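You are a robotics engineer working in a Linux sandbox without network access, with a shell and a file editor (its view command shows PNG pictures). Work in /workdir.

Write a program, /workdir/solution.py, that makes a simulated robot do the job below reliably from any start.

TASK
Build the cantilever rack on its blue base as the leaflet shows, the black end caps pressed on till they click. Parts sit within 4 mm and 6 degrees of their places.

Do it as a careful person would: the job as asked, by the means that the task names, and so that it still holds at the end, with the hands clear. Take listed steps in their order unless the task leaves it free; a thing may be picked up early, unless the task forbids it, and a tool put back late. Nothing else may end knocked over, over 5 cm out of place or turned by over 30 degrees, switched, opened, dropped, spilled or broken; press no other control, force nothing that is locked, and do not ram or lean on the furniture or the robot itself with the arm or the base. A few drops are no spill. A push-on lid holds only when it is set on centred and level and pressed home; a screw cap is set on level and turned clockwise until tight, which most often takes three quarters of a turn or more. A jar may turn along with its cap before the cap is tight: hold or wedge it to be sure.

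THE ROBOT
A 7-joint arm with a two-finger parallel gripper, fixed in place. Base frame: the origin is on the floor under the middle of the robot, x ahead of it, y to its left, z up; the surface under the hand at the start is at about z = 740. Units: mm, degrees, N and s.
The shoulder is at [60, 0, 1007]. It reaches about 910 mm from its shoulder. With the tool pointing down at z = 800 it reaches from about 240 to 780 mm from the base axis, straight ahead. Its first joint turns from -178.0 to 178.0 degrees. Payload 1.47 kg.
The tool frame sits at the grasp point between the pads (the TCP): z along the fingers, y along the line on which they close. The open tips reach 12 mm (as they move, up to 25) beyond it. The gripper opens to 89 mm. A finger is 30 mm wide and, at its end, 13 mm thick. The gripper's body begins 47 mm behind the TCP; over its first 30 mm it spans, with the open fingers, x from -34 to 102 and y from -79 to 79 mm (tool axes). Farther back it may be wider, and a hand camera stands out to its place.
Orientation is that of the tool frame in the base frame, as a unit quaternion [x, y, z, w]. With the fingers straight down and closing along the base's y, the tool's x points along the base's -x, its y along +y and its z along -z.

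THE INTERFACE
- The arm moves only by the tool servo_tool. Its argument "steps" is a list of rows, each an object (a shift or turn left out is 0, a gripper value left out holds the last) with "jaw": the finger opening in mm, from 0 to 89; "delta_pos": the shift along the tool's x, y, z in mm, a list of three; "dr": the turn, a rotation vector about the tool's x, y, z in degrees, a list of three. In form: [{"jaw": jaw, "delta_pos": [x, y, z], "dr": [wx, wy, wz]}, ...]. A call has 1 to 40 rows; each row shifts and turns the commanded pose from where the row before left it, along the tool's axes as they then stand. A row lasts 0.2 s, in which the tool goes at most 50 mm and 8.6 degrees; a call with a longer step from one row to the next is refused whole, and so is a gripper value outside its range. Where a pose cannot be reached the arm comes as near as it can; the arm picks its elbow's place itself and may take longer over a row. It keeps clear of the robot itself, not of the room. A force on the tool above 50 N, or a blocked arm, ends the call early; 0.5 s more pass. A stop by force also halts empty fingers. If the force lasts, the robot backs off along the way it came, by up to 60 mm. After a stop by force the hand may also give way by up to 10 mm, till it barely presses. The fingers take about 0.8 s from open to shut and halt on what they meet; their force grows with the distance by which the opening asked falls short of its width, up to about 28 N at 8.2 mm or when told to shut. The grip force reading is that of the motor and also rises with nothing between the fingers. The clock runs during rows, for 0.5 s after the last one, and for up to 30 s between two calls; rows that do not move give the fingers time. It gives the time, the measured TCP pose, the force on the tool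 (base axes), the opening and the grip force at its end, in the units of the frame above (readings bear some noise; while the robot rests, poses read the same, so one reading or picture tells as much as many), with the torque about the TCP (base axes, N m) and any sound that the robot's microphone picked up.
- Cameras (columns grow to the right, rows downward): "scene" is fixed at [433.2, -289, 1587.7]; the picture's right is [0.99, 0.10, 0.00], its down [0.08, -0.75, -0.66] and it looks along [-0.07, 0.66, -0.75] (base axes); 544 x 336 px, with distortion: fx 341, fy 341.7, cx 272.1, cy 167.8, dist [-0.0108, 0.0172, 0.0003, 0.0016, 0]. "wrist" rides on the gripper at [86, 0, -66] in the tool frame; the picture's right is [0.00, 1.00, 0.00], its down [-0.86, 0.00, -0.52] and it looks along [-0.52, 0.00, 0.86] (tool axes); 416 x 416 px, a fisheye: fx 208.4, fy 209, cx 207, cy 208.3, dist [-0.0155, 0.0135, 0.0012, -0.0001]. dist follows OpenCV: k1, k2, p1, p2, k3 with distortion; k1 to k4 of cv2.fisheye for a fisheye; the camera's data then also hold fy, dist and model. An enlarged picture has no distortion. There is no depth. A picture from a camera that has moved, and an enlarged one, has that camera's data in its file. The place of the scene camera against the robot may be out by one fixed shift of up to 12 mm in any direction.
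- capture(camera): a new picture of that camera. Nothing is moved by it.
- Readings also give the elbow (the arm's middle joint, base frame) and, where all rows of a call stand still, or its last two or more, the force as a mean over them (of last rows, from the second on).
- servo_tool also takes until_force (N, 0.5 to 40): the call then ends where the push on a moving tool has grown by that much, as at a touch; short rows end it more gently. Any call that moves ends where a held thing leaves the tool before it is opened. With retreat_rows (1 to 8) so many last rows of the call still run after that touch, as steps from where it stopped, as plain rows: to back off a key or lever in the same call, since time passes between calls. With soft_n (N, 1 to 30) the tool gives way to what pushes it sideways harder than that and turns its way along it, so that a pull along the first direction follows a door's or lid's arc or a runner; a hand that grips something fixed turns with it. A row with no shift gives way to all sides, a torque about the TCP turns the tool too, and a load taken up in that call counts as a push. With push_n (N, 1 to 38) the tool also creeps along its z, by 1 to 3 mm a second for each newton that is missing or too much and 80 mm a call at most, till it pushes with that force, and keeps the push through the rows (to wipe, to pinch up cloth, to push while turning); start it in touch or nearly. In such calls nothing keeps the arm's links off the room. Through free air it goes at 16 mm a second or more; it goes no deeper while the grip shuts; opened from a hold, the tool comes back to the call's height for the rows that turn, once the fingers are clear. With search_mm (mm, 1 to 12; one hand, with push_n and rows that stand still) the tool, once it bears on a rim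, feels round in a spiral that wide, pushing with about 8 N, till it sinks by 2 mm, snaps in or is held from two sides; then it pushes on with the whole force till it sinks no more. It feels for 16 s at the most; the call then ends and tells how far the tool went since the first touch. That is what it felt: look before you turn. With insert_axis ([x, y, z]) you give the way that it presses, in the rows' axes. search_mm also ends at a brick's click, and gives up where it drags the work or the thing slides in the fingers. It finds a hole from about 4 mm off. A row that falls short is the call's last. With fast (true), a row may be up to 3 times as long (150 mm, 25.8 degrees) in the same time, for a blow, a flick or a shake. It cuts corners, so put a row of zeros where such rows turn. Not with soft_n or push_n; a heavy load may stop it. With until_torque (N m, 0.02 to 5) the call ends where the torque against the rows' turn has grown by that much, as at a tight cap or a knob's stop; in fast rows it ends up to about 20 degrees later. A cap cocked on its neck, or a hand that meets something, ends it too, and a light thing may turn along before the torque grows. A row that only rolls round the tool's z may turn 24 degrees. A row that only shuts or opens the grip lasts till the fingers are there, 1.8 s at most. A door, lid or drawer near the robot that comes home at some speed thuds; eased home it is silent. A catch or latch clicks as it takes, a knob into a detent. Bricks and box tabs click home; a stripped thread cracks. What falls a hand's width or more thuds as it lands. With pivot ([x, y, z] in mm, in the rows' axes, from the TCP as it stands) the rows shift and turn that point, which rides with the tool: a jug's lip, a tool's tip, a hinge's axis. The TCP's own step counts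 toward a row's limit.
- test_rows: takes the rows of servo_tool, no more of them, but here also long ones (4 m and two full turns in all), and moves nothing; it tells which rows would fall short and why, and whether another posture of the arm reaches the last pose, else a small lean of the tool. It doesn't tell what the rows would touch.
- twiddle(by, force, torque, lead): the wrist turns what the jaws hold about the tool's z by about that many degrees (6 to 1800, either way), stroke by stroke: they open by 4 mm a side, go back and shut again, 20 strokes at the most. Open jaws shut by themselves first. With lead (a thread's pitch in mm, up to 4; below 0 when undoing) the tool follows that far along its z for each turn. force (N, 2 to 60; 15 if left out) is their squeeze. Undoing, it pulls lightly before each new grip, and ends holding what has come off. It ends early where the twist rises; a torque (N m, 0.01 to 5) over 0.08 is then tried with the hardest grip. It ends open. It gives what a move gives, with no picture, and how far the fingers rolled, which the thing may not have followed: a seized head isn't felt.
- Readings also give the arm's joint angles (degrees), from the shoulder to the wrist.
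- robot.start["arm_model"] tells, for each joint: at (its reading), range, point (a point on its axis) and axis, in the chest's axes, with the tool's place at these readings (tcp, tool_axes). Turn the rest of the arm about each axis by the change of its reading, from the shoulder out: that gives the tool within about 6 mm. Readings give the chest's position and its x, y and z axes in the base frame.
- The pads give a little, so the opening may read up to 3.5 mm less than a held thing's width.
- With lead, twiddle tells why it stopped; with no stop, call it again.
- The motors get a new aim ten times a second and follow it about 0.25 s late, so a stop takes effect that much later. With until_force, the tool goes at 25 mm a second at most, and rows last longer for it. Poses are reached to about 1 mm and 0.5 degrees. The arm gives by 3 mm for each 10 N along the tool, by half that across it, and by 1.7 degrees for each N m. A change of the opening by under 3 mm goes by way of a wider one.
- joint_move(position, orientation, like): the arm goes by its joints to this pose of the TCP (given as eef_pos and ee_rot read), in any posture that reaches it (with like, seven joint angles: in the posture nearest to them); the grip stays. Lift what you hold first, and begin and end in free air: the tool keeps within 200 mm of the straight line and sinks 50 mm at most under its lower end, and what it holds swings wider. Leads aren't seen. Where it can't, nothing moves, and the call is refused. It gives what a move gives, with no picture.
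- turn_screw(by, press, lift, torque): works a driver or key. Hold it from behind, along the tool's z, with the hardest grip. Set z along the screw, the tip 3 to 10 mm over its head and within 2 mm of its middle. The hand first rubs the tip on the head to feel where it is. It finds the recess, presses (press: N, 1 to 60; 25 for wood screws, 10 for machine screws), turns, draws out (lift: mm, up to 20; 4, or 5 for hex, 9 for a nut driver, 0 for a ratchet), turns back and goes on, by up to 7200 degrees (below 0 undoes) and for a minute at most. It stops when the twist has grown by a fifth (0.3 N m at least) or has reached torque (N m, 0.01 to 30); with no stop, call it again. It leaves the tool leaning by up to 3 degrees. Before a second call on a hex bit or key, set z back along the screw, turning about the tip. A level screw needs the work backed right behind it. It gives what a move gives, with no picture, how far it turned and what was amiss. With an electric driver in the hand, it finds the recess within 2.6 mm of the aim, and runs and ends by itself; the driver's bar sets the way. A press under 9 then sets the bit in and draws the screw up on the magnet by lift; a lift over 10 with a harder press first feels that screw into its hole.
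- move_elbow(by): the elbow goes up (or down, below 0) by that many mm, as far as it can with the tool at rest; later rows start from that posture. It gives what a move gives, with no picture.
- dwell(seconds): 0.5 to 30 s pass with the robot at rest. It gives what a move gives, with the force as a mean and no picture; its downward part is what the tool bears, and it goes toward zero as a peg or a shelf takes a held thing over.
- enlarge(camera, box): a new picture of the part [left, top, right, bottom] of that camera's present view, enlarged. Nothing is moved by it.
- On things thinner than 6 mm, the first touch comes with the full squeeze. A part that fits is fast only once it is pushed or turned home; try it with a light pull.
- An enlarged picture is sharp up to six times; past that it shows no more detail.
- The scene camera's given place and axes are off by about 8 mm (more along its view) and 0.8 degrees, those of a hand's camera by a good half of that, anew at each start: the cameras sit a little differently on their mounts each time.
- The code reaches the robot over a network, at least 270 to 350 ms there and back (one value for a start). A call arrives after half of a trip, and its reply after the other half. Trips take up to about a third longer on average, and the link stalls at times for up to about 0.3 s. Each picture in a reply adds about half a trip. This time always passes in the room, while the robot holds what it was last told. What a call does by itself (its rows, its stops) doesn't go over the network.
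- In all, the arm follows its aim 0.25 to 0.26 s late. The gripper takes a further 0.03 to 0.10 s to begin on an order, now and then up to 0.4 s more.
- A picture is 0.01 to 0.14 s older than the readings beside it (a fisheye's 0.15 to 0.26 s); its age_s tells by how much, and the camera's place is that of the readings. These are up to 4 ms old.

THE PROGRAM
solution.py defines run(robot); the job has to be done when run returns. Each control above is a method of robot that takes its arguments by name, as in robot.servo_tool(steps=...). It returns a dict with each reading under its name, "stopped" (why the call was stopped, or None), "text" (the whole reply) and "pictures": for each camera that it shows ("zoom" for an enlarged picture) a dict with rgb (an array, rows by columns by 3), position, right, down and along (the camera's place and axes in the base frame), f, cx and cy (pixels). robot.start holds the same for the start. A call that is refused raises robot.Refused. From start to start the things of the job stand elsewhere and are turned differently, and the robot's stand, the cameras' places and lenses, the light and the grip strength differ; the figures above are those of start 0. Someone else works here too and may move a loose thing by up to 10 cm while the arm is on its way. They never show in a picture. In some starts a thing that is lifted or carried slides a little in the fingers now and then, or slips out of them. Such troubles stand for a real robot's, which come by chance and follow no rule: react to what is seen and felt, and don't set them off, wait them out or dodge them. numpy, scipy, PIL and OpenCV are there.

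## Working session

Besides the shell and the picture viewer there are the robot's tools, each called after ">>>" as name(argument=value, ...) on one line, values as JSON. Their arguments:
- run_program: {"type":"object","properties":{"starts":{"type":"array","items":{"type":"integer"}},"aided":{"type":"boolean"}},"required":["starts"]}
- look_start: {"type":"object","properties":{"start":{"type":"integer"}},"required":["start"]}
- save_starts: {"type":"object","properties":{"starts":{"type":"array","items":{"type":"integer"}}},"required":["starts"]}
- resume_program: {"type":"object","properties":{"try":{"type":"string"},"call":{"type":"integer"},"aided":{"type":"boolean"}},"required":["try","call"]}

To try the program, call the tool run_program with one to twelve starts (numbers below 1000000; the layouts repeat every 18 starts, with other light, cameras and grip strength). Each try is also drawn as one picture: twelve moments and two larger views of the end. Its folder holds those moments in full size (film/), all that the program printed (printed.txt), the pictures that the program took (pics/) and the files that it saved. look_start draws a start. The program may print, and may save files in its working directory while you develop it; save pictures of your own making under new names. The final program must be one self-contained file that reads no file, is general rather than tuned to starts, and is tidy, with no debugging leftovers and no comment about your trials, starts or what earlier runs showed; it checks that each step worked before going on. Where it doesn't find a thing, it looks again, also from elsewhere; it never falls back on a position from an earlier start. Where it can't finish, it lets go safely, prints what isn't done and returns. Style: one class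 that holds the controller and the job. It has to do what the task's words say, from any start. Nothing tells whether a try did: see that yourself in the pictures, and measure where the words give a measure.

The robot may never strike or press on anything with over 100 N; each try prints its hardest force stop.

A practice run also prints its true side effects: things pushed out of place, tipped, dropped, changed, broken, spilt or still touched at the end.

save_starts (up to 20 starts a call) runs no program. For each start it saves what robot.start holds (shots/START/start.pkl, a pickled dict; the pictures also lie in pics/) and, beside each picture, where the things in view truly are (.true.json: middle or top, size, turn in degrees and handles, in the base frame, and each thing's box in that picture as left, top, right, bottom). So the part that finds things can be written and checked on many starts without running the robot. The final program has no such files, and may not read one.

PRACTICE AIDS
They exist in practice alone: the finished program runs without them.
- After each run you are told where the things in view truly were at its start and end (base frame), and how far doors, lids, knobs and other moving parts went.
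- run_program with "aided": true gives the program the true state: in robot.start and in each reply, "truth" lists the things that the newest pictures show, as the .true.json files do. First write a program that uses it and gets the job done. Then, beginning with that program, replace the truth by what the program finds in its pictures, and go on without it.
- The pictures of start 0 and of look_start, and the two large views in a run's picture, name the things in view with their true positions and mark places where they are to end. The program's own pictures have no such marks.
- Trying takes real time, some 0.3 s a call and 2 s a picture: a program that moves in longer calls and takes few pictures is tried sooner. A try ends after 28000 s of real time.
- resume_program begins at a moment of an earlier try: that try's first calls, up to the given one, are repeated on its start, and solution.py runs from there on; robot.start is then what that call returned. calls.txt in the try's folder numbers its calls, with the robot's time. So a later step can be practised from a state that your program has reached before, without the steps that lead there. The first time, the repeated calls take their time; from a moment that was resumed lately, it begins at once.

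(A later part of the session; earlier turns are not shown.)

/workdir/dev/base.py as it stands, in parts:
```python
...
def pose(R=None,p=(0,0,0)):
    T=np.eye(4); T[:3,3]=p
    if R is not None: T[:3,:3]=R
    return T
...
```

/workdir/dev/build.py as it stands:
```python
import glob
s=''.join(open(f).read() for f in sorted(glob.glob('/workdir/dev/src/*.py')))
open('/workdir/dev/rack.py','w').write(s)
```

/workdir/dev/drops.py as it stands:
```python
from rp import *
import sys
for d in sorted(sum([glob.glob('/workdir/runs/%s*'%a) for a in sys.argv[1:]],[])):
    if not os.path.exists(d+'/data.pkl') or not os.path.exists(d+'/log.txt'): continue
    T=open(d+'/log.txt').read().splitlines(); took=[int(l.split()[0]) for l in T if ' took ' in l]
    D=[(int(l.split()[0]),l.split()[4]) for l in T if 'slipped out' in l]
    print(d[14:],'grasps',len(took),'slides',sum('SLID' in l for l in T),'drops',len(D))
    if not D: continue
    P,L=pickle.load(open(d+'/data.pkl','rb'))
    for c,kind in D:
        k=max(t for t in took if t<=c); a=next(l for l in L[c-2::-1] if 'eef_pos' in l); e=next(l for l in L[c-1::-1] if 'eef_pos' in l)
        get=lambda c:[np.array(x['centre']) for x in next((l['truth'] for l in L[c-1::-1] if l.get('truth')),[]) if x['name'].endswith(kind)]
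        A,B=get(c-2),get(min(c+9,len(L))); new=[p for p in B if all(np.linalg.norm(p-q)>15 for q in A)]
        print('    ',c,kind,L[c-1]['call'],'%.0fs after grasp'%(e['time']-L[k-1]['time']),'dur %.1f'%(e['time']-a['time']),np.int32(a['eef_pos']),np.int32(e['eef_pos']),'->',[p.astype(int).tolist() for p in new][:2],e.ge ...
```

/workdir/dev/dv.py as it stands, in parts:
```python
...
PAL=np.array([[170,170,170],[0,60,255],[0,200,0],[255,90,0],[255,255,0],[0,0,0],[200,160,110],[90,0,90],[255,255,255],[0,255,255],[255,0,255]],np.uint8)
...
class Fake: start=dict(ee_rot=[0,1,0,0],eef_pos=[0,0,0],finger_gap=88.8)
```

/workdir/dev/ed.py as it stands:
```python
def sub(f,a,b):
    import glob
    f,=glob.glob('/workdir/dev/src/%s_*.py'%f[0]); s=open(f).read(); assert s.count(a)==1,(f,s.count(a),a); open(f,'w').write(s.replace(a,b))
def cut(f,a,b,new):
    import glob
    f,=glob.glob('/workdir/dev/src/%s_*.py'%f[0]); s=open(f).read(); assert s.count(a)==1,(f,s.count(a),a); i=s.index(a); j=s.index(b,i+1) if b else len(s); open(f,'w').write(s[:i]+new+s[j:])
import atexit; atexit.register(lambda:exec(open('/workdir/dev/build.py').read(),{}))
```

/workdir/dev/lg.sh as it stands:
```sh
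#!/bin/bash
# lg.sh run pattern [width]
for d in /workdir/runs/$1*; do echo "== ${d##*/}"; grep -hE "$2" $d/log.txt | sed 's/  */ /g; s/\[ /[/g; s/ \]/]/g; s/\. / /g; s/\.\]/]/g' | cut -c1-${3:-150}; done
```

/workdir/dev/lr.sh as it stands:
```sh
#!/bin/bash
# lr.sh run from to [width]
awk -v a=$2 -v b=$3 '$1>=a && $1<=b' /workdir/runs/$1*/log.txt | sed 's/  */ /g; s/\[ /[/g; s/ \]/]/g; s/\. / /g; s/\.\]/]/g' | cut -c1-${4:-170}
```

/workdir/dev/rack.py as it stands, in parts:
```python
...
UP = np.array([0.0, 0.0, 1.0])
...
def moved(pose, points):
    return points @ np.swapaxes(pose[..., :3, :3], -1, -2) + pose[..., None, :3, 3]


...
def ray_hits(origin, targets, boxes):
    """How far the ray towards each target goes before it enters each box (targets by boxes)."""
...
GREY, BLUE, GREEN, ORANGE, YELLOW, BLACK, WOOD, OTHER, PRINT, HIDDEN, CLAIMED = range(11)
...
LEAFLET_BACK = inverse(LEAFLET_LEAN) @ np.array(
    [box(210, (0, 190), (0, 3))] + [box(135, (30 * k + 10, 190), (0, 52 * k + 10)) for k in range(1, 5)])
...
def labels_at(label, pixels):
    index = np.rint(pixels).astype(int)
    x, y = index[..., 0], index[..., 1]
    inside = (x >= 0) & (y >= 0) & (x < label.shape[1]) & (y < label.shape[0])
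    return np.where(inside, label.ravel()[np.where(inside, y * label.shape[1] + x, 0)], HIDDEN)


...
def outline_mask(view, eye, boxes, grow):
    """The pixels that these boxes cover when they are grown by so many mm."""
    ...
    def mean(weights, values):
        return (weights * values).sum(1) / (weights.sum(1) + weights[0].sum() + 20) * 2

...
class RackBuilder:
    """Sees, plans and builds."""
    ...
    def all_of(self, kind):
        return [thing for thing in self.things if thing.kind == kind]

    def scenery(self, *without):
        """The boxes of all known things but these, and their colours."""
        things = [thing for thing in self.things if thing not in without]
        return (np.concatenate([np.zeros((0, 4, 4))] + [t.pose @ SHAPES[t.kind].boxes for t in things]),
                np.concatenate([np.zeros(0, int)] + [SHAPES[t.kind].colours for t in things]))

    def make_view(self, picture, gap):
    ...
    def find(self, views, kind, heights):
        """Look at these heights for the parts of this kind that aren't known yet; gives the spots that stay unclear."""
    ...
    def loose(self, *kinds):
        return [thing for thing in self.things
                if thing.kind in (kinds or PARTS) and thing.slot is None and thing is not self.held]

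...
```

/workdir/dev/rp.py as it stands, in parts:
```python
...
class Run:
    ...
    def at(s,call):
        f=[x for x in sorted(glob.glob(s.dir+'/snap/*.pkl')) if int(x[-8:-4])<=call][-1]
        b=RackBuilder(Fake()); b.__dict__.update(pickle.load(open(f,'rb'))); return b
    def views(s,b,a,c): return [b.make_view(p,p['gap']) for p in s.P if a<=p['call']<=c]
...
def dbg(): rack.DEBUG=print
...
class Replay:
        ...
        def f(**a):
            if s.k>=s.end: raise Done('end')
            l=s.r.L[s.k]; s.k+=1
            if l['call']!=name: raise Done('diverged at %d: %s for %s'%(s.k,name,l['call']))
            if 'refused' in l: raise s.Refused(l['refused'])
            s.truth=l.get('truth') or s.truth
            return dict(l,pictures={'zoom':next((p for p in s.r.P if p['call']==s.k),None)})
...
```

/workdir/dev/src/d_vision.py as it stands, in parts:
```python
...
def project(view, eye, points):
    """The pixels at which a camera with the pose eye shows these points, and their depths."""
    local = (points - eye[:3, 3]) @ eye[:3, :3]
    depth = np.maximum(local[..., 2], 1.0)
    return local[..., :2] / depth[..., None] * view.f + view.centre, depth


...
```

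```bash
cd /workdir/dev; ./lg.sh 026_start183 "STUCK|ODD|REFUSED|search|errand|UNSEAT|examine|inspect|SLID|END|shoved|stock" 130 | head -120; ls ../runs/026_start183 ../runs/026_start183/film
```

```text
== 026_start183
128 237s search [762 294 788] ['pin', 'cap']
137 250s search [438 408 760] ['pin']
146 260s search [456 516 760] ['pin']
163 323s search [-414 318 936] ['pin']
163 323s stock ['pin'] [('cap', array([752., 466., 749]), ''), ('cap', array([477., 387., 750]), '')]
271 417s search [594 432 753] []
271 417s stock [] [('cap', array([477., 387., 750]), ''), ('cap', array([593., 433., 750]), '')]
271 422s errand tie [228.7 715.7 747.7]
295 459s errand arm [-31.1 624.2 763.7]
327 496s search [-25.5 511.5 763.2] []
433 633s REFUSED 433 joint_move it found no way there; nothing moved [53 25 0 99 -59 30 -97]
500 740s grip arm SLID [1.3 -0 6.1 6.4] 0.55 0.92 0.71 T[-0.4 -0.7 -0.4] tilt 6/7 G[4 0 43]
528 768s search [-38 335.8 750.1] []
630 905s examine pin [-1 -0.1 0.6 0.6 -0 4.2] 0.42 True T[0 -0.2 1.6] tilt 1/1
649 923s search [-111.3 455 773.7] []
700 996s grip arm SLID [1 -0.1 1.4 6] 0.76 0.90 0.80 T[1.9 -0.3 1.5] tilt 10/14 G[-8 0 19]
743 1054s examine arm [0 -1 -1.6 1.4 -0.5 -0.3] 0.67 True T[1.4 -0.5 0.2] tilt 1/1
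840 1176s STUCK the arm slipped out of the fingers
850 1184s search [-214.2 567.3 965.7] []
859 1191s search [-176.3 601.1 968.2] []
908 1257s grip arm SLID [1.4 -0.3 -1.3 -1.7] 0.65 0.84 0.94 T[0.1 0.1 -0.6] tilt 90/90 G[2 -13 27]
954 1319s examine arm [-0.2 -1.2 -1.1 1.2 -0 0.2] 0.51 False T[0.7 -0.4 0.2] tilt 1/1
997 1359s search [217.8 325 759.5] []
1034 1398s examine pin [0.5 0.4 -0.1 1.1 -0.8 2.5] 0.41 True T[0.6 0.4 1.3] tilt 2/1
1063 1432s inspect [-0.3 0.5 0.1 0 -0 0] 0.58 True T[0.6 0.4 0.6] tilt 0/0
1076 1451s inspect [-0.3 0.5 -0.3 0 -0 -0] 0.58 True T[0.6 0.4 0.2] tilt 0/0
1085 1472s ODD {'heard': 'snap'}
1123 1514s STUCK the cap slipped out of the fingers
1132 1524s search [480.3 384.2 780.6] ['cap']
1238 1644s search [486 390 746] ['cap']
1256 1702s search [-408 354 956] ['cap']
1274 1715s search [-360 492 986] ['cap']
1284 1731s search [-96 330 976] ['cap']
1284 1731s stock ['cap'] [('cap', array([229., 497., 1005]), '')]
1399 1856s search [480 390 746] ['cap']
1410 1866s search [150 300 788] ['cap']
1420 1876s search [60 894 795] ['cap']
1429 1885s search [150 870 916] ['cap']
1438 1893s search [312 300 886] ['cap']
1438 1893s stock ['cap'] [('cap', array([229., 497., 1005]), '')]
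1545 2014s search [486 390 746] ['cap']
1555 2024s search [90 834 795] ['cap']
1564 2032s search [24 882 746] ['cap']
1573 2042s search [-348 576 996] ['cap']
1578 2082s search [-306 324 976] ['cap']
1578 2082s stock ['cap'] [('cap', array([229., 497., 1005]), '')]
1684 2196s search [480 390 746] ['cap']
1694 2206s search [84 894 795] ['cap']
1704 2215s search [66 300 781] ['cap']
1713 2223s search [192 318 946] ['cap']
1722 2231s search [738 342 986] []
1722 2231s stock [] [('cap', array([229., 497., 1005]), ''), ('cap', array([753., 470., 749]), '')]
1735 2242s search [753.1 470 749.5] ['cap']
1831 2328s stock [] [('cap', array([229., 497., 1005]), ''), ('cap', array([479., 384., 750]), '')]
1852 2350s ODD {'heard': 'snap'}
1865 2360s inspect [-0.7 0.5 -0.4 0 -0 0] 0.55 True T[0.2 0.5 0.1] tilt 0/0
1865 2360s END []
../runs/026_start183:
calls.txt
data.pkl
film
film.png
log.txt
pics
printed.txt
snap
solution.py

../runs/026_start183/film:
00_0s.png
01_73s.png
02_126s.png
03_294s.png
04_562s.png
05_856s.png
06_1054s.png
07_1442s.png
08_1971s.png
09_2571s.png
10_2851s.png
11_3199s.png
```

```bash
cd /workdir/dev; for s in 204 179 194 203 192 182 188; do ./lg.sh 026_start$s "STUCK|ODD|REFUSED|UNSEAT|examine|inspect|END|shoved|stock" 130; done; python3 drops.py 026 | tail -20
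```

```text
== 026_start204
117 269s stock [] [('cap', array([628., 55., 750]), ''), ('cap', array([670., 21., 750]), '')]
186 385s STUCK the fingers shut at 0 mm on the pin
398 667s STUCK the tie slipped out of the fingers
457 734s REFUSED 457 joint_move it found no way there; nothing moved [40 62 -11 31 54 129 -23]
918 1315s ODD {'heard': 'snap'}
943 1344s ODD {'heard': 'snap'}
956 1355s REFUSED 956 joint_move it found no way there; nothing moved [-125 -62 -4 135 12 154 -77]
958 1355s REFUSED 958 joint_move it found no way there; nothing moved [-125 -62 -4 135 12 154 -77]
960 1356s REFUSED 960 joint_move it found no way there; nothing moved [-125 -62 -4 135 12 154 -77]
962 1357s REFUSED 962 joint_move it found no way there; nothing moved [-125 -62 -4 135 12 154 -77]
964 1360s REFUSED 964 joint_move it found no way there; nothing moved [-125 -62 -4 135 12 154 -77]
968 1364s inspect [0.2 0.3 0.1 0 -0 0] 0.51 True T[-0.6 0.5 0.4] tilt 0/0
978 1374s examine pin [2.3 -0.4 -0.3 -0.1 0.3 11.6] 0.71 True T[-1.2 -0.4 0.4] tilt 1/1
988 1382s examine pin [1 0.8 -0.8 0.8 0.7 2.6] 0.63 True T[-0.9 0.1 0] tilt 2/1
998 1391s examine pin [0.5 0.3 -0.5 0.6 0.9 12.2] 0.63 False T[-1.1 -0.4 0.3] tilt 2/1
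998 1391s END []
== 026_start179
108 206s stock [] [('cap', array([438., -189., 750]), ''), ('cap', array([387., -152., 750]), '')]
717 1007s ODD {'heard': 'snap'}
732 1022s STUCK the fingers shut at 0 mm on the cap
770 1072s inspect [-0.1 0.4 -0 -0 0 0.1] 0.59 True T[-0.3 0.6 0.3] tilt 0/0
778 1086s ODD {'heard': 'snap'}
792 1099s inspect [-0.1 0.5 0.2 -0 0 0.1] 0.6 True T[-0.2 0.6 0.6] tilt 0/0
792 1099s END []
== 026_start194
114 249s stock [] [('cap', array([389., 93., 750]), ''), ('cap', array([573., 52., 750]), '')]
131 290s REFUSED 131 joint_move it found no way there; nothing moved [-28 44 0 73 65 104 57]
623 907s examine pin [-0.1 -0.7 -1.3 1.1 0.4 1.2] 0.58 True T[-0.5 -0.2 -0.3] tilt 2/1
676 967s ODD {'heard': 'snap'}
722 1022s ODD {'heard': 'snap'}
735 1035s inspect [-0.7 0.4 0.2 0 0 -0] 0.61 True T[-0.8 1 0.6] tilt 0/0
735 1035s END []
== 026_start203
114 218s stock [] [('cap', array([512., 287., 750]), ''), ('cap', array([439., 568., 750]), '')]
246 432s inspect [0 0 0 -0 -0 0.1] 0.41 True T[0.1 0.1 0.2] tilt 0/0
288 507s STUCK the upright did not go home
633 982s examine pin [-0.5 -0.9 -1.4 0.9 -0.6 -10.1] 0.65 True T[-0.3 0.1 0.2] tilt 1/1
851 1267s inspect [-0.7 0.1 0 0 -0 0.1] 0.59 True T[-0.9 0.3 0.2] tilt 0/0
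868 1290s inspect [-0.8 0.2 0.1 -0 -0 0.1] 0.59 True T[-0.8 0.4 0.3] tilt 0/0
879 1310s ODD {'heard': 'snap'}
907 1346s ODD {'heard': 'snap'}
921 1357s inspect [-0.8 0.4 0 0 -0 0.1] 0.58 True T[-0.6 0.4 0.2] tilt 0/0
921 1358s END []
== 026_start192
115 227s stock [] [('cap', array([480., 309., 750]), ''), ('cap', array([556., 570., 750]), '')]
791 1195s ODD {'heard': 'snap'}
814 1223s ODD {'heard': 'snap'}
827 1235s inspect [0 0.1 -0 0 -0 0.1] 0.63 True T[0.8 -0.2 0.2] tilt 0/0
827 1235s END []
== 026_start182
115 253s stock [] [('cap', array([519., 35., 750]), 'T[0.2 0.3 -0.4] tilt 0/0'), ('cap', array([647., 100., 750]), 'T?')]
212 409s inspect [-0.2 0.3 0.2 0.1 -0 0] 0.47 True T[0.4 0.3 0.3] tilt 0/0
299 528s STUCK the fingers met something on their way to the tie
309 539s STUCK the fingers met something on their way to the tie
319 550s STUCK the fingers met something on their way to the tie
329 561s STUCK the fingers met something on their way to the tie
339 572s STUCK the fingers met something on their way to the tie
349 583s STUCK the fingers met something on their way to the tie
359 593s STUCK the fingers met something on their way to the tie
369 604s STUCK the fingers met something on their way to the tie
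379 614s STUCK the fingers met something on their way to the tie
389 625s STUCK the fingers met something on their way to the tie
429 671s REFUSED 429 joint_move it found no way there; nothing moved [65 17 3 85 -26 69 106]
555 833s inspect [-0.3 0.4 0.1 0.1 0 0.2] 0.6 True T[0.4 0.4 0.2] tilt 0/0
619 916s STUCK the arm did not go home
888 1230s examine pin [-0.1 -0.3 -0.1 1.1 -0.3 5.6] 0.53 True T[1.1 0.3 0.8] tilt 2/1
911 1258s ODD {'heard': 'snap'}
935 1288s ODD {'heard': 'snap'}
950 1301s inspect [-0 0.5 0.1 0 0 0.1] 0.69 True T[0.6 0.3 0.3] tilt 0/0
950 1301s END []
== 026_start188
114 182s stock [] [('cap', array([368., -34., 750]), ''), ('cap', array([713., 100., 750]), '')]
118 252s shoved [-1.1 -13.7 7.1] [-3.2 15.7 7]
130 263s inspect [-2.9 0.6 0.1 0 -0 1] 0.71 True T[0.6 0.6 0.5] tilt 0/0
134 291s shoved [-2 -4.7 2.7] [0 15.6 -2.2]
146 302s inspect [-0.9 0.7 -0 0 -0 0.6] 0.71 True T[0.1 0.8 0.4] tilt 0/0
211 428s STUCK there is no free way
361 619s REFUSED 361 joint_move it found no way there; nothing moved [-5 19 -2 79 3 66 -83]
569 863s STUCK the arm slipped out of the fingers
696 1009s inspect [-0.3 0.1 -0.1 -0 0 -0] 0.56 True T[0.5 0.6 0.3] tilt 0/0
724 1048s REFUSED 724 joint_move it found no way there; nothing moved [38 -4 -50 123 33 33 -43]
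727 1053s REFUSED 727 joint_move it found no way there; nothing moved [55 -23 -50 111 -86 53 -125]
734 1062s REFUSED 734 joint_move it found no way there; nothing moved [32 -19 -1 133 -62 72 44]
788 1133s examine arm [0.5 -0.5 -0.8 1.1 0.1 -0.2] 0.96 True T[-0.1 0 0.2] tilt 1/1
870 1220s ODD {'heard': 'snap'}
907 1264s inspect [-0.2 -0.1 0.4 -0 -0 -0] 0.58 True T[0.3 0.5 0.8] tilt 0/0
916 1280s ODD {'heard': 'snap'}
931 1294s inspect [-0.1 0.1 -0 -0 0 -0] 0.58 True T[0.5 0.5 0.4] tilt 0/0
931 1294s END []
026_start179 grasps 26 slides 1 drops 0
026_start182 grasps 24 slides 4 drops 0
026_start183 grasps 27 slides 3 drops 2
     840 arm joint_move 10s after grasp dur 4.0 [ -4 560 831] [-176  601  968] -> [[2, 490, 763]] 
     1123 cap servo_tool 5s after grasp dur 2.1 [479 384 804] [479 384 880] -> [] 
026_start188 grasps 25 slides 6 drops 1
     569 arm servo_tool 5s after grasp dur 2.1 [540 553 823] [505 562 886] -> [] 
026_start192 grasps 25 slides 0 drops 0
026_start194 grasps 22 slides 0 drops 0
026_start203 grasps 26 slides 7 drops 0
026_start204 grasps 30 slides 2 drops 1
     398 tie joint_move 10s after grasp dur 4.1 [657 333 828] [459 347 973] -> [[551, 232, 747]] 
```

```bash
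cd /workdir/dev; export OMP_NUM_THREADS=1 OPENBLAS_NUM_THREADS=1; ./lr.sh 026_start183 1100 1133 150; python3 show.py 026_start183:1126,1129,1132 026_start183:1232,1235,1238; cat show.py
```

```text
1100 1485s took [0.7 0.3 -0.2 -0.2 -0 -0.1] 24.9 27.4
1104 1490s grip cap [-0 -0 -1.7 1.4] 0.80 0.85 0.65 
1104 1490s plan down 7.5 [480 384 750] [0 -0 24] [-0 0 -1] [42 34 0 104 -0 42 -0] 
1107 1495s grip cap [0.1 0 -1.6 0.8] 0.86 0.89 0.52 
1109 1500s down [0.9 -0.2 0.7 -0 -0.2 -0] [-0.8 -0.1 -0.4]
1111 1502s plan cap 3.3 [479 384 750] [0 0 24] [0 0 -1] [42 33 0 105 0 42 0] 
1118 1508s confirm cap [-0.6 0 0.6 -0.1 0.2 -0.5] 0.26 [0.9 0.6] 
1120 1510s trim 1 [-0.3 0.2 0.5] [-0.1 -0.3 0.1]
1121 1512s took [-0.1 -0.4 -0.5 -0.1 -0.3 0.1] 25.0 27.7
1123 1514s STUCK the cap slipped out of the fingers
1132 1524s search [480.3 384.2 780.6] ['cap']
from t6 import *
def show(items,fn='/tmp/m.png',cols=3,size=520):
    ims=[];lab=[]
    for r,calls in items:
        P,L=pickle.load(open(glob.glob(f'/workdir/runs/*{r}/data.pkl')[-1],'rb')); b=RackBuilder(Fake())
        for c in calls:
            p=min(P,key=lambda p:abs(p['call']-c)); q=p if 'things' in p else P[-2]; b.greys=[q['grey']]; v=b.make_view(p,p['gap']); b.mount=q['mount']; setworld(b,q)
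            ims.append(overlay(b,v,p['rgb'],1.5)); lab.append('%s %d'%(r,p['call']))
    mont(ims,min(cols,len(ims)),fn,size,lab)
if __name__=='__main__':
    show([(a.split(':')[0],list(map(int,a.split(':')[1].split(',')))) for a in sys.argv[1:]])
```

View /tmp/m.png

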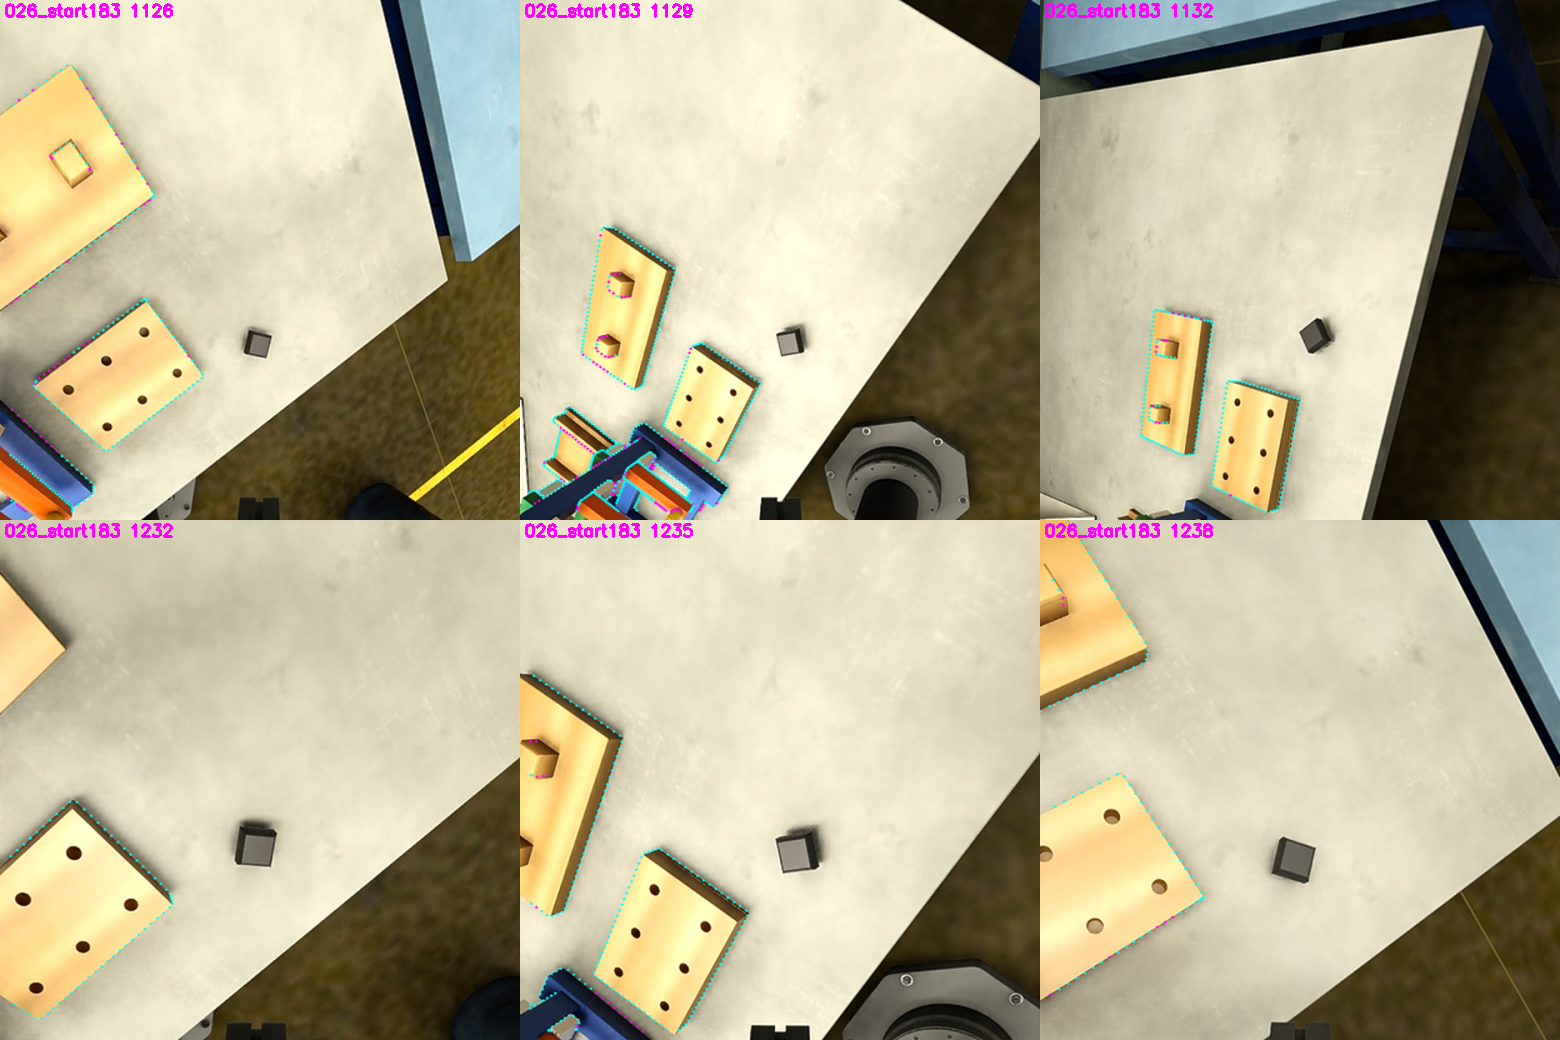

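```bash
cd /workdir/dev; export OMP_NUM_THREADS=1 OPENBLAS_NUM_THREADS=1; sed -n 1,135p src/d_vision.py; cat > t41.py <<'E'
from rp import *
r=Run('026_start183'); b=r.at(1133)
for t in b.things: t.askew=False
V=r.views(b,1124,1132)+r.views(b,1230,1238); I=[]
for v in V:
    px,_=project(v,v.tool@b.mount,np.array([[479,384,759.]])); x,y=px[0].astype(int)
    print(v.tone[y,x].round(2), v.label[y,x]); I.append(cv2.resize(PAL[v.label[y-30:y+30,x-30:x+30]].astype(np.uint8),(240,240),interpolation=0))
cv2.imwrite('/tmp/m.png',np.hstack(I)[...,::-1])
dbg(); print(b.find(V[3:],'cap',np.arange(6,62,7)))
E
python3 t41.py | cut -c1-170 | head -50
```

```text
# ---------------------------------------------------------------- pictures

def table_colour(rgb, guess, tolerance):
    """The colour of the grey table in this picture: that of the pixels with nearly the tint of the guess."""
    pixels = cv2.blur(rgb, (3, 3))[::3, ::3].reshape(-1, 3)
    light = pixels / guess
    alike = (np.ptp(light, axis=1) < tolerance * light.mean(1)) & (light.mean(1) > 0.6)
    return np.median(pixels[alike], axis=0) if alike.mean() > 0.06 else guess


def colour_labels(rgb, grey):
    """The colour of each pixel. Hues are taken in linear light, where glare doesn't change them."""
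    smooth = cv2.GaussianBlur(rgb.astype(np.float32), (0, 0), 0.6)
    light = smooth / grey.astype(np.float32)
    hue = (cv2.cvtColor(light ** 2.2, cv2.COLOR_RGB2HSV)[..., 0] + 20) % 360 - 20
    value, chroma = light.max(2), np.ptp(light, axis=2)
    pure = chroma / (value + 1e-6)
    bluish = cv2.GaussianBlur(light[..., 2] - light[..., 1], (0, 0), 1.2) > 0.025 * value + 0.003
    label = np.full(hue.shape, OTHER, np.uint8)
    label[pure < 0.16] = GREY
    dark = ((value < 0.45) & (chroma < 0.07)) | ((value < 0.85) & (pure < 0.16) & bluish)
    label[dark | ((cv2.morphologyEx(np.uint8(dark), cv2.MORPH_CLOSE, np.ones((3, 3))) > 0) & (value < 0.7))] = BLACK
    label[(hue > 222) & (hue < 250) & (pure > 0.24) & (chroma > 0.055)] = BLUE
    label[(hue > 90) & (hue < 150) & (pure > 0.22) & (chroma > 0.04)] = GREEN
    warm = (hue < 68) & (pure > 0.16) & (chroma > 0.1)
    label[warm] = WOOD
    label[warm & (hue > 45 - 18 * pure) & ((pure > 0.36) | (hue > 56)) & (value > 0.4)] = YELLOW
    label[warm & (pure > 0.3) & (hue < np.where(smooth[..., 0] > 247, 26, 4.5 + 12.5 * value))] = ORANGE
    return label


def project(view, eye, points):
    """The pixels at which a camera with the pose eye shows these points, and their depths."""
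    local = (points - eye[:3, 3]) @ eye[:3, :3]
    depth = np.maximum(local[..., 2], 1.0)
    return local[..., :2] / depth[..., None] * view.f + view.centre, depth


def labels_at(label, pixels):
    index = np.rint(pixels).astype(int)
    x, y = index[..., 0], index[..., 1]
    inside = (x >= 0) & (y >= 0) & (x < label.shape[1]) & (y < label.shape[0])
    return np.where(inside, label.ravel()[np.where(inside, y * label.shape[1] + x, 0)], HIDDEN)


def spread_over(view, eye, image, corner, pitch, size):
    """What a picture shows at each point of a grid (x, y, z); zero where the point is out of sight."""
    lens = np.array([[view.f, 0, view.centre[0]], [0, view.f, view.centre[1]], [0, 0, 1]])
    grid = lens @ (inverse(eye) @ frame(np.diag(pitch), corner))[:3]
    flat = grid[2, 0] * np.arange(size[0])[:, None] + grid[2, 1] * np.arange(size[1])
    layers = np.zeros((size[2], size[0], size[1], *image.shape[2:]), np.float32)
    for k, layer in enumerate(layers):
        plane = np.c_[grid[:, 1], grid[:, 0], grid[:, 3] + k * grid[:, 2]]
        cv2.warpPerspective(image, plane, (size[1], size[0]), layer, cv2.INTER_LINEAR | cv2.WARP_INVERSE_MAP)
        if flat.min() + plane[2, 2] < 20:
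            layer[flat + plane[2, 2] < 20] = 0
    return np.moveaxis(layers, 0, 2)


def outline_mask(view, eye, boxes, grow):
    """The pixels that these boxes cover when they are grown by so many mm."""
    mask = np.zeros(view.label.shape, np.uint8)
    pixels, depth = project(view, eye, moved(boxes, RIMS * (1 + grow / halves(boxes))[:, None]))
    for points, ahead in zip(np.rint(pixels).astype(np.int32), depth > 5):
        if ahead.any():
            cv2.fillConvexPoly(mask, cv2.convexHull(points[ahead]), 1)
    return mask > 0


def votes_for(colour):
    """How strongly a pixel with each label speaks for or against a thing of this colour."""
    votes = np.full(CLAIMED + 1, -0.15)
    votes[[GREY, OTHER, PRINT, WOOD, BLACK, HIDDEN, CLAIMED]] = -1, -0.7, -1, -0.5, -0.4, 0, 0
    votes[colour] = 0.3 if colour == GREY else 1
    if colour == GREY:
        votes[[BLUE, BLACK, OTHER, WOOD]] = -1, 0, 0, -0.2
    return votes


VOTES = np.array([votes_for(colour) for colour in range(PRINT + 1)])
TABLE_VOTES = np.array([1, 0.5, 1, 1, 0, -1, 0, -1.5, 0, 0, 0])
TAPS = np.arange(-10, 11)
LAGS = TAPS[:, None] - TAPS[4:-4]
SLOPE = (LAGS * np.exp(-LAGS ** 2 / 4.5) / 4.3).astype(np.float32)
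STEP = (-np.sign(LAGS) * (np.abs(LAGS) <= 4) / 4).astype(np.float32)


def find_edges(view, pixels, pace, colour, sense):
    """Search across edges, six paces either way, for where a colour ends (sense 1), begins (-1) or is shaded (0).

    Gives how many paces off each edge lies, whether there is one, and whether another part covers the spot.
    """
    grid = (pixels[:, None] + pace[:, None] * TAPS[:, None]).astype(np.float32)
    tone = np.swapaxes(cv2.remap(view.tone, grid, None, cv2.INTER_LINEAR), 1, 2)
    slope = tone @ SLOPE
    slope = np.linalg.norm(slope - 0.6 * slope.mean(1, keepdims=True), axis=1)
    labels = cv2.remap(view.label, grid, None, cv2.INTER_NEAREST)
    within = labels == colour[:, None]
    covered = ((labels >= BLUE) & (labels <= YELLOW) & ~within)[:, 5:11].mean(1) > 0.6
    change = np.where(sense[:, None] == 0, 1, np.clip(within @ STEP * sense[:, None], 0, 1))
    rows = np.arange(len(pixels))
    best = (slope * (0.05 + change) * np.exp(-(TAPS[4:-4] / 9) ** 2)).argmax(1).clip(1, 11)
    for _ in range(2):
        best = (best + slope[rows[:, None], best[:, None] + (-1, 0, 1)].argmax(1) - 1).clip(1, 11)
    a, b, c = (slope[rows, best + k] for k in (-1, 0, 1))
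    found = (b >= np.maximum(a, c)) & (change[rows, best] > 0.2) & ((sense != 0) | (b > 0.025 * tone.mean((1, 2))))
    return best - 6 + np.clip((a - c) / np.minimum(2 * (a - 2 * b + c), -1e-9), -1, 1), found, covered


def match_edges(form, eye, view, reach, others):
    """Look for the outline of a shape within reach of where it should be.

    The camera's pose eye and the other things (boxes, colours) are given in the shape's frame. For each
    visible point of the outline this gives its place, its outward direction, how far out the picture shows
    it, whether it does, the size of a pixel there, and a weight that is lower where no colour changes.
    A black thing merges with its shadow, so the creases round its top count as outline too.
    """
    origin = eye[:3, 3]
    facing = np.einsum('nkj,nj->nk', form.sides, origin - form.edge)
    crease = (facing.min(1) > 0) & (np.abs(form.sides[:, :, 2]).max(1) > 0.99) & (form.colours[0] == BLACK)
    on = np.flatnonzero((facing[:, 0] * facing[:, 1] < 0) | crease)
    out = unit(np.cross(form.tangent[on], form.edge[on] - origin))
    out *= np.sign(np.einsum('nj,nkj->n', out, form.sides[on]))[:, None]
    owner = form.edge_piece[on]
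    points = form.edge[on] + out * form.rounding[owner, None]
    pixels, depth = project(view, eye, points)
    keep = (depth > 20) & (pixels > 6).all(1) & (pixels < np.array(view.label.shape[::-1]) - 7).all(1)
    points, out, owner, pixels, crease = points[keep], out[keep], owner[keep], pixels[keep], crease[on][keep]
    if len(points) == 0:
        return points, out, np.zeros(0), np.zeros(0, bool), np.zeros(0), np.zeros(0)
    across = project(view, eye, points + out)[0] - pixels
    grain = 1 / np.linalg.norm(across, axis=1)
    boxes, colours = np.concatenate([form.boxes, others[0]]), np.concatenate([form.colours, others[1]])
    aside = out * np.maximum(0.8, 1.3 * grain)[:, None]
[0.35 0.33 0.35] 0
[0.53 0.52 0.55] 5
[0.25 0.23 0.24] 5
[0.37 0.36 0.38] 0
[0.5  0.5  0.52] 0
[0.32 0.31 0.32] 0
[array([696., 396., 788.]), array([726., 420., 760.]), array([690., 486., 788.]), array([480., 396., 746.]), array([720., 366., 760.])]
```

View /tmp/m.png

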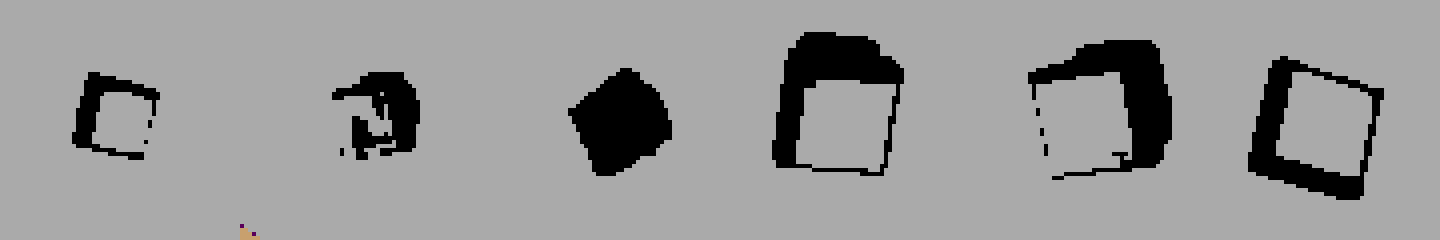

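```bash
cd /workdir/dev; export OMP_NUM_THREADS=1 OPENBLAS_NUM_THREADS=1; cat > t42.py <<'E'
from rp import *
from multiprocessing import Pool
def one(d):
    r=Run(os.path.basename(d)); b=r.at(135)
    caps=[t for t in b.loose('cap') if t.pose[2,2]>.95]; tops=[]; sh=[]
    b2=RackBuilder(Fake()); b2.mount=b.mount
    rng=np.random.default_rng(0)
    for p in r.P:
        if p['call']>125: break
        v=b2.make_view(p,p['gap']); eye=v.tool@b.mount; grey=b2.greys[-1]
        light=cv2.GaussianBlur(p['rgb'].astype(np.float32),(0,0),1.3)/grey
        boxes=np.concatenate([b.scenery()[0],v.hand])
        for t in caps:
            P=moved(t.pose,np.array([[0,0,9.5]])); px,dep=project(v,eye,P)
            if labels_at(v.label,px)[0]==HIDDEN or v.f/dep[0]<.45 or (ray_hits(eye[:3,3],P+2*UP,boxes).min()<np.linalg.norm(P-eye[:3,3])): continue
            x,y=np.rint(px[0]).astype(int); tops.append([*light[y,x],v.label[y,x]==BLACK,grey[1]])
        cells=b.table.cells[b.table.inset>30]; cells=cells[rng.permutation(len(cells))[:3000]]; px,dep=project(v,eye,cells)
        ok=labels_at(v.label,px)!=HIDDEN; px=np.rint(px[ok]).astype(int)
        m=outline_mask(v,eye,np.concatenate([boxes]+[l.pose@LEAFLET_BACK for l in b.all_of('leaflet')]),5); px=px[~m[px[:,1],px[:,0]]]
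        L=light[px[:,1],px[:,0]]; k=(L.max(1)<.85)&(L.max(1)>.45)&(np.ptp(L,axis=1)<.16*L.max(1))
        if v.f>130: sh+= [np.c_[L[k],v.label[px[k,1],px[k,0]]==BLACK]]
    return d[-12:],np.array(tops),np.vstack(sh)
with Pool(2) as p: R=p.map(one,sorted(glob.glob('/workdir/runs/02[1-6]_*')))
pickle.dump(R,open('/tmp/t42.pkl','wb'))
for n,T,S in R:
    if len(T)==0: continue
    v=T[:,:3].max(1); G=T[v>.45]; f=lambda X,i:(X[:,2]-X[:,i])/X[:,:3].max(1)
    print(n,'grey %3.0f'%T[:,4].mean(),'n',len(T),'black %.2f'%T[:,3].mean(),'glossy',len(G),*(('vmax %.2f'%v.max(),'BG',np.percentile(f(G,1),[10,50]).round(3),'BR',np.percentile(f(G,0),[10,50]).round(3)) if len(G) else ()),'| shadow %.2f'%S[:,3].mean(),'BG',np.percentile(f(S,1),[50,90]).round(3),'BR',np.percentile(f(S,0),[50,90]).round(3))
E
time python3 t42.py
```

```text
multiprocessing.pool.RemoteTraceback: 
"""
Traceback (most recent call last):
  File "/workdir/dev/t42.py", line 4, in one
    r=Run(os.path.basename(d)); b=r.at(135)
                                  ~~~~^^^^^
  File "/workdir/dev/rp.py", line 7, in at
    f=[x for x in sorted(glob.glob(s.dir+'/snap/*.pkl')) if int(x[-8:-4])<=call][-1]
      ~~~~~~~~~~~~~~~~~~~~~~~~~~~~~~~~~~~~~~~~~~~~~~~~~~~~~~~~~~~~~~~~~~~~~~~~~~^^^^
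IndexError: list index out of range
"""

The above exception was the direct cause of the following exception:

Traceback (most recent call last):
  File "/workdir/dev/t42.py", line 23, in <module>
    with Pool(2) as p: R=p.map(one,sorted(glob.glob('/workdir/runs/02[1-6]_*')))
                         ~~~~~^^^^^^^^^^^^^^^^^^^^^^^^^^^^^^^^^^^^^^^^^^^^^^^^^^
IndexError: list index out of range

real	0m30.864s
user	0m51.197s
sys	0m2.755s
```

```bash
cd /workdir/dev; export OMP_NUM_THREADS=1 OPENBLAS_NUM_THREADS=1; sed -i "s/b=r.at(135)/c0=min(int(x[-8:-4]) for x in glob.glob(d+'\/snap\/*.pkl')); b=r.at(c0)/; s/if p\['call'\]>125/if p['call']>c0/" t42.py; time python3 t42.py
```

```text
021_start149 grey 177 n 23 black 1.00 glossy 8 vmax 0.66 BG [0.03 0.05] BR [0.01 0.02] | shadow 0.00 BG [-0.02 -0.01] BR [-0.02 -0.  ]
021_start150 grey 170 n 17 black 1.00 glossy 8 vmax 0.63 BG [0.06 0.06] BR [0.06 0.07] | shadow 0.00 BG [-0.01  0.  ] BR [-0.    0.02]
021_start152 grey 157 n 17 black 1.00 glossy 5 vmax 0.62 BG [0.05 0.05] BR [0.02 0.03] | shadow 0.00 BG [-0.01 -0.  ] BR [-0.01  0.  ]
021_start153 grey 164 n 25 black 1.00 glossy 7 vmax 0.72 BG [0.04 0.04] BR [0.02 0.03] | shadow 0.00 BG [-0.02  0.  ] BR [-0.01  0.01]
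022_start146 grey 176 n 18 black 1.00 glossy 9 vmax 0.67 BG [0.05 0.06] BR [0.06 0.06] | shadow 0.00 BG [-0.01  0.  ] BR [-0.01  0.01]
022_start147 grey 175 n 22 black 1.00 glossy 14 vmax 0.63 BG [0.05 0.05] BR [0.04 0.04] | shadow 0.00 BG [-0.01 -0.  ] BR [-0.01  0.  ]
022_start156 grey 189 n 19 black 1.00 glossy 9 vmax 0.72 BG [0.04 0.04] BR [0.01 0.02] | shadow 0.00 BG [-0.02 -0.01] BR [-0.02 -0.  ]
022_start158 grey 201 n 26 black 0.65 glossy 13 vmax 0.66 BG [0.02 0.02] BR [-0.01 -0.  ] | shadow 0.00 BG [-0.03 -0.01] BR [-0.03 -0.01]
023_start151 grey 185 n 18 black 1.00 glossy 9 vmax 0.71 BG [0.04 0.04] BR [0.   0.02] | shadow 0.00 BG [-0.01  0.  ] BR [-0.02 -0.  ]
023_start155 grey 154 n 21 black 1.00 glossy 8 vmax 0.64 BG [0.04 0.05] BR [0.03 0.03] | shadow 0.00 BG [-0.01 -0.  ] BR [-0.01  0.01]
023_start167 grey 217 n 27 black 1.00 glossy 7 vmax 0.69 BG [0.05 0.06] BR [0.03 0.04] | shadow 0.00 BG [-0.01 -0.01] BR [-0.02  0.  ]
023_start168 grey 135 n 16 black 1.00 glossy 4 vmax 0.55 BG [0.06 0.06] BR [0.03 0.03] | shadow 0.00 BG [-0.01  0.  ] BR [-0.01  0.01]
024_start145 grey 162 n 15 black 1.00 glossy 2 vmax 0.59 BG [0.04 0.04] BR [0.02 0.02] | shadow 0.00 BG [-0.02 -0.  ] BR [-0.01  0.01]
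024_start148 grey 176 n 24 black 1.00 glossy 14 vmax 0.72 BG [0.04 0.04] BR [0.02 0.03] | shadow 0.00 BG [-0.02 -0.01] BR [-0.02  0.  ]
024_start157 grey 167 n 21 black 0.90 glossy 10 vmax 0.58 BG [0.03 0.04] BR [-0.01 -0.  ] | shadow 0.00 BG [-0.01 -0.  ] BR [-0.02 -0.  ]
024_start159 grey 157 n 12 black 1.00 glossy 4 vmax 0.56 BG [0.05 0.06] BR [0.04 0.05] | shadow 0.00 BG [-0.01 -0.  ] BR [-0.01  0.02]
025_start160 grey 181 n 17 black 1.00 glossy 5 vmax 0.66 BG [0.04 0.04] BR [0.03 0.04] | shadow 0.00 BG [-0.02 -0.01] BR [-0.01 -0.  ]
025_start161 grey 182 n 26 black 1.00 glossy 11 vmax 0.59 BG [0.04 0.04] BR [0.03 0.03] | shadow 0.05 BG [-0.01 -0.  ] BR [-0.01  0.01]
025_start162 grey 165 n 10 black 1.00 glossy 2 vmax 0.54 BG [0.04 0.04] BR [0.02 0.03] | shadow 0.00 BG [-0.02 -0.01] BR [-0.01  0.01]
025_start166 grey 176 n 23 black 1.00 glossy 17 vmax 0.69 BG [0.06 0.06] BR [0.04 0.05] | shadow 0.00 BG [-0.01 -0.  ] BR [-0.01  0.01]
025_start172 grey 177 n 18 black 1.00 glossy 10 vmax 0.66 BG [0.03 0.04] BR [0.01 0.02] | shadow 0.00 BG [-0.02 -0.01] BR [-0.02 -0.01]
025_start174 grey 177 n 15 black 0.93 glossy 5 vmax 0.62 BG [0.03 0.03] BR [0.   0.01] | shadow 0.00 BG [-0.02 -0.01] BR [-0.03 -0.01]
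025_start176 grey 165 n 12 black 1.00 glossy 3 vmax 0.62 BG [0.04 0.05] BR [0.03 0.04] | shadow 0.05 BG [-0.01  0.  ] BR [-0.    0.02]
025_start186 grey 141 n 16 black 1.00 glossy 8 vmax 0.61 BG [0.06 0.07] BR [0.04 0.04] | shadow 0.00 BG [-0.01  0.  ] BR [-0.01  0.01]
026_start179 grey 151 n 23 black 1.00 glossy 10 vmax 0.79 BG [0.03 0.04] BR [0.01 0.02] | shadow 0.00 BG [-0.01 -0.  ] BR [-0.01  0.01]
026_start182 grey 173 n 20 black 1.00 glossy 8 vmax 0.65 BG [0.03 0.04] BR [0.02 0.03] | shadow 0.00 BG [-0.02 -0.01] BR [-0.01  0.01]
026_start183 grey 210 n 54 black 0.65 glossy 27 vmax 0.77 BG [0.02 0.03] BR [-0.    0.01] | shadow 0.00 BG [-0.03 -0.02] BR [-0.03 -0.01]
026_start188 grey 170 n 18 black 1.00 glossy 5 vmax 0.54 BG [0.04 0.06] BR [0.03 0.03] | shadow 0.00 BG [-0.02 -0.  ] BR [-0.01  0.01]
026_start192 grey 156 n 12 black 1.00 glossy 5 vmax 0.61 BG [0.05 0.07] BR [0.04 0.05] | shadow 0.00 BG [-0.01 -0.  ] BR [-0.01  0.01]
026_start194 grey 172 n 23 black 1.00 glossy 8 vmax 0.64 BG [0.04 0.05] BR [0.03 0.04] | shadow 0.00 BG [-0.01 -0.  ] BR [-0.01  0.01]
026_start203 grey 175 n 28 black 1.00 glossy 10 vmax 0.67 BG [0.04 0.05] BR [0.03 0.04] | shadow 0.00 BG [-0.01 -0.01] BR [-0.01  0.01]
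026_start204 grey 161 n 19 black 1.00 glossy 11 vmax 0.74 BG [0.05 0.06] BR [0.03 0.04] | shadow 0.00 BG [-0.01 -0.  ] BR [-0.01  0.01]
real	0m26.422s
user	0m45.254s
sys	0m2.810s
```

```bash
cd /workdir/dev; export OMP_NUM_THREADS=1 OPENBLAS_NUM_THREADS=1; cat > /tmp/e.py <<'E'
from ed import *
sub('d',"(0, 0), 1.2) > 0.025 * value + 0.003","(0, 0), 1.2) > np.interp(value, (0.45, 0.75, 0.85), (0.008, 0.012, 0.024))")
E
PYTHONPATH=. python3 /tmp/e.py; python3 t42.py | awk '{print $1,$6,$7,$(NF-7),$(NF-6)}' | paste - - - ; python3 t41.py | cut -c1-150 | tail -4; cat t37.py | head -30; ./lr.sh 026_start182 285 400 150 | head -50
```

```text
021_start149 black 1.00 0.00 BG	021_start150 black 1.00 0.01 BG	021_start152 black 1.00 BG [-0.01
021_start153 black 1.00 0.01 BG	022_start146 black 1.00 0.01 BG	022_start147 black 1.00 BG [-0.01
022_start156 black 1.00 0.00 BG	022_start158 black 0.92 shadow 0.00	023_start151 black 1.00 BG [-0.01
023_start155 black 1.00 0.00 BG	023_start167 black 1.00 0.01 BG	023_start168 black 1.00 0.01 BG
024_start145 black 1.00 0.00 BG	024_start148 black 1.00 0.00 BG	024_start157 black 1.00 BG [-0.01
024_start159 black 1.00 0.00 BG	025_start160 black 1.00 0.00 BG	025_start161 black 1.00 0.05 BG
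025_start162 black 1.00 shadow 0.00	025_start166 black 1.00 0.00 BG	025_start172 black 1.00 shadow 0.00
025_start174 black 1.00 shadow 0.01	025_start176 black 1.00 0.06 BG	025_start186 black 1.00 0.01 BG
026_start179 black 1.00 0.01 BG	026_start182 black 1.00 shadow 0.00	026_start183 black 0.94 shadow 0.00
026_start188 black 1.00 0.01 BG	026_start192 black 1.00 0.00 BG	026_start194 black 1.00 0.01 BG
026_start203 black 1.00 shadow 0.00	026_start204 black 1.00 0.01 BG	
cap [479.39 383.62 749.9 ] [0. 0. 1.] 0.79 3 0.57 1.0 1044
cap [479.39 383.62 749.9 ] [0. 0. 1.] 0.79 3 0.57 1.0 1044
cap [479.39 383.62 749.9 ] [0. 0. 1.] 0.79 3 0.57 1.0 1044
[]
from rp import *
def one(d):
    n=d.split('/')[-1]; r=Run(n); b=r.at(min(int(x[-8:-4]) for x in glob.glob(d+'/snap/*.pkl'))); b.greys=[]; b.mount=CAMERA
    V=r.views(b,0,80); t0=time.time(); l=b.find_leaflet(V)[0].pose
    return n[-3:]+' L%d %s %d %.1fs'%(int(n[-3:])%18,l[:2,3].round(),np.degrees(np.arctan2(l[1,0],l[0,0])),time.time()-t0)
from multiprocessing import Pool
with Pool(2) as p: print(*sorted(p.map(one,sorted(glob.glob('/workdir/runs/02[1-9]_*'))),key=lambda s:int(s.split()[1][1:])),sep='\n')
288 518s seated tie [0.3 -0.1 -0.2 0 -0.1 -0] 0.91 [0.9] T[0.7 0.2 0.4] tilt 0/0
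288 518s plan tie 17.7 [661 376 747] [14 24 13] [0.3 -1 0] [34 55 -0 69 -17 50 -105] 
296 525s confirm tie [-0.3 0 -2.5 -1.1 -1 -0.1] 0.85 [1 1] T[-0.2 0.5 0.1] tilt 90/90
299 528s STUCK the fingers met something on their way to the tie
299 529s plan tie 21.6 [662 379 747] [-18 21 13] [-0 -1 0] [33 59 -0 59 -0 62 -115] 
306 536s confirm tie [0.1 0.2 -0.4 1.4 -0.2 -0] 0.77 [1 1] T[0.1 0.8 0.3] tilt 91/90
309 539s STUCK the fingers met something on their way to the tie
309 540s plan tie 23.7 [662 379 747] [0 21 13] [-0 -1 0] [32 60 0 58 1 61 63] 
316 547s confirm tie [0.7 -0 -0 -0.6 -0.1 0.1] 0.61 [1 1] T[0.7 0.4 0.3] tilt 90/90
319 550s STUCK the fingers met something on their way to the tie
319 552s plan tie 26.2 [663 378 747] [-36 21 13] [-0 -1 0] [34 57 0 64 0 59 66] 
326 557s confirm tie [0.1 0.1 -0.7 -0.1 -0.4 -0] 0.62 [1 1] T[1.2 1 0.4] tilt 90/90
329 561s STUCK the fingers met something on their way to the tie
329 562s plan tie 29.4 [663 379 747] [-54 25 13] [-0 -1 0] [36 55 -0 67 0 58 -112] 
336 568s confirm tie [-0.4 -0.2 -0.3 0.3 -0.2 0.1] 0.78 [1 1] T[0 0.5 0.1] tilt 91/90
339 572s STUCK the fingers met something on their way to the tie
339 572s plan tie 32.7 [663 379 747] [36 21 13] [-0 -1 0] [29 68 0 44 0 68 62] 
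346 579s confirm tie [0.6 0.1 -0.2 0.7 -0.2 0] 0.63 [1 1] T[0.7 0.3 0.2] tilt 91/90
349 583s STUCK the fingers met something on their way to the tie
349 583s plan tie 35.2 [664 379 747] [36 21 13] [-0 -1 0] [29 67 0 46 1 66 -118] 
356 590s confirm tie [-0.8 -0.1 -0.5 -0.3 -0.1 -0] 0.86 [1 1] T[0.3 1.1 0.1] tilt 91/90
359 593s STUCK the fingers met something on their way to the tie
359 594s plan tie 40.7 [663 380 747] [-18 21 13] [-0 -1 0] [33 59 0 61 1 59 -114] 
366 600s confirm tie [0.2 0.5 -0.2 0.1 -0.2 0] 0.79 [0.9 1] T[0.6 0.1 0.6] tilt 91/90
369 604s STUCK the fingers met something on their way to the tie
369 605s plan tie 41.6 [664 380 748] [14 24 13] [0.3 -1 0] [34 56 -0 67 -17 51 -102] 
376 610s confirm tie [0 -0.5 -0.5 -0.2 -0.2 -0] 0.85 [0.9 1] T[-0.2 0.5 0.2] tilt 91/90
379 614s STUCK the fingers met something on their way to the tie
379 616s plan tie 45.3 [664 381 747] [0 21 13] [-0 -1 0] [32 61 0 56 1 62 65] 
386 621s confirm tie [1.1 -0 -1.3 -0.3 -0.9 0.1] 0.54 [1 1] T[0.5 0 0.1] tilt 91/90
389 625s STUCK the fingers met something on their way to the tie
389 625s plan tie 44.6 [666 381 747] [-72 25 13] [-0 -1 0] [37 54 -0 68 0 57 71] 
396 631s confirm tie [0.1 -0.4 -0.4 0.6 -0.2 0] 0.64 [1 1] T[0.8 0.3 -0.2] tilt 91/90
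398 633s trim 1 [0.2 0.3 -0.1] [-0.3 0.3 0.2]
399 634s took [0 -0.4 0.1 -0.3 0.3 0.2] 15.3 27.6
```

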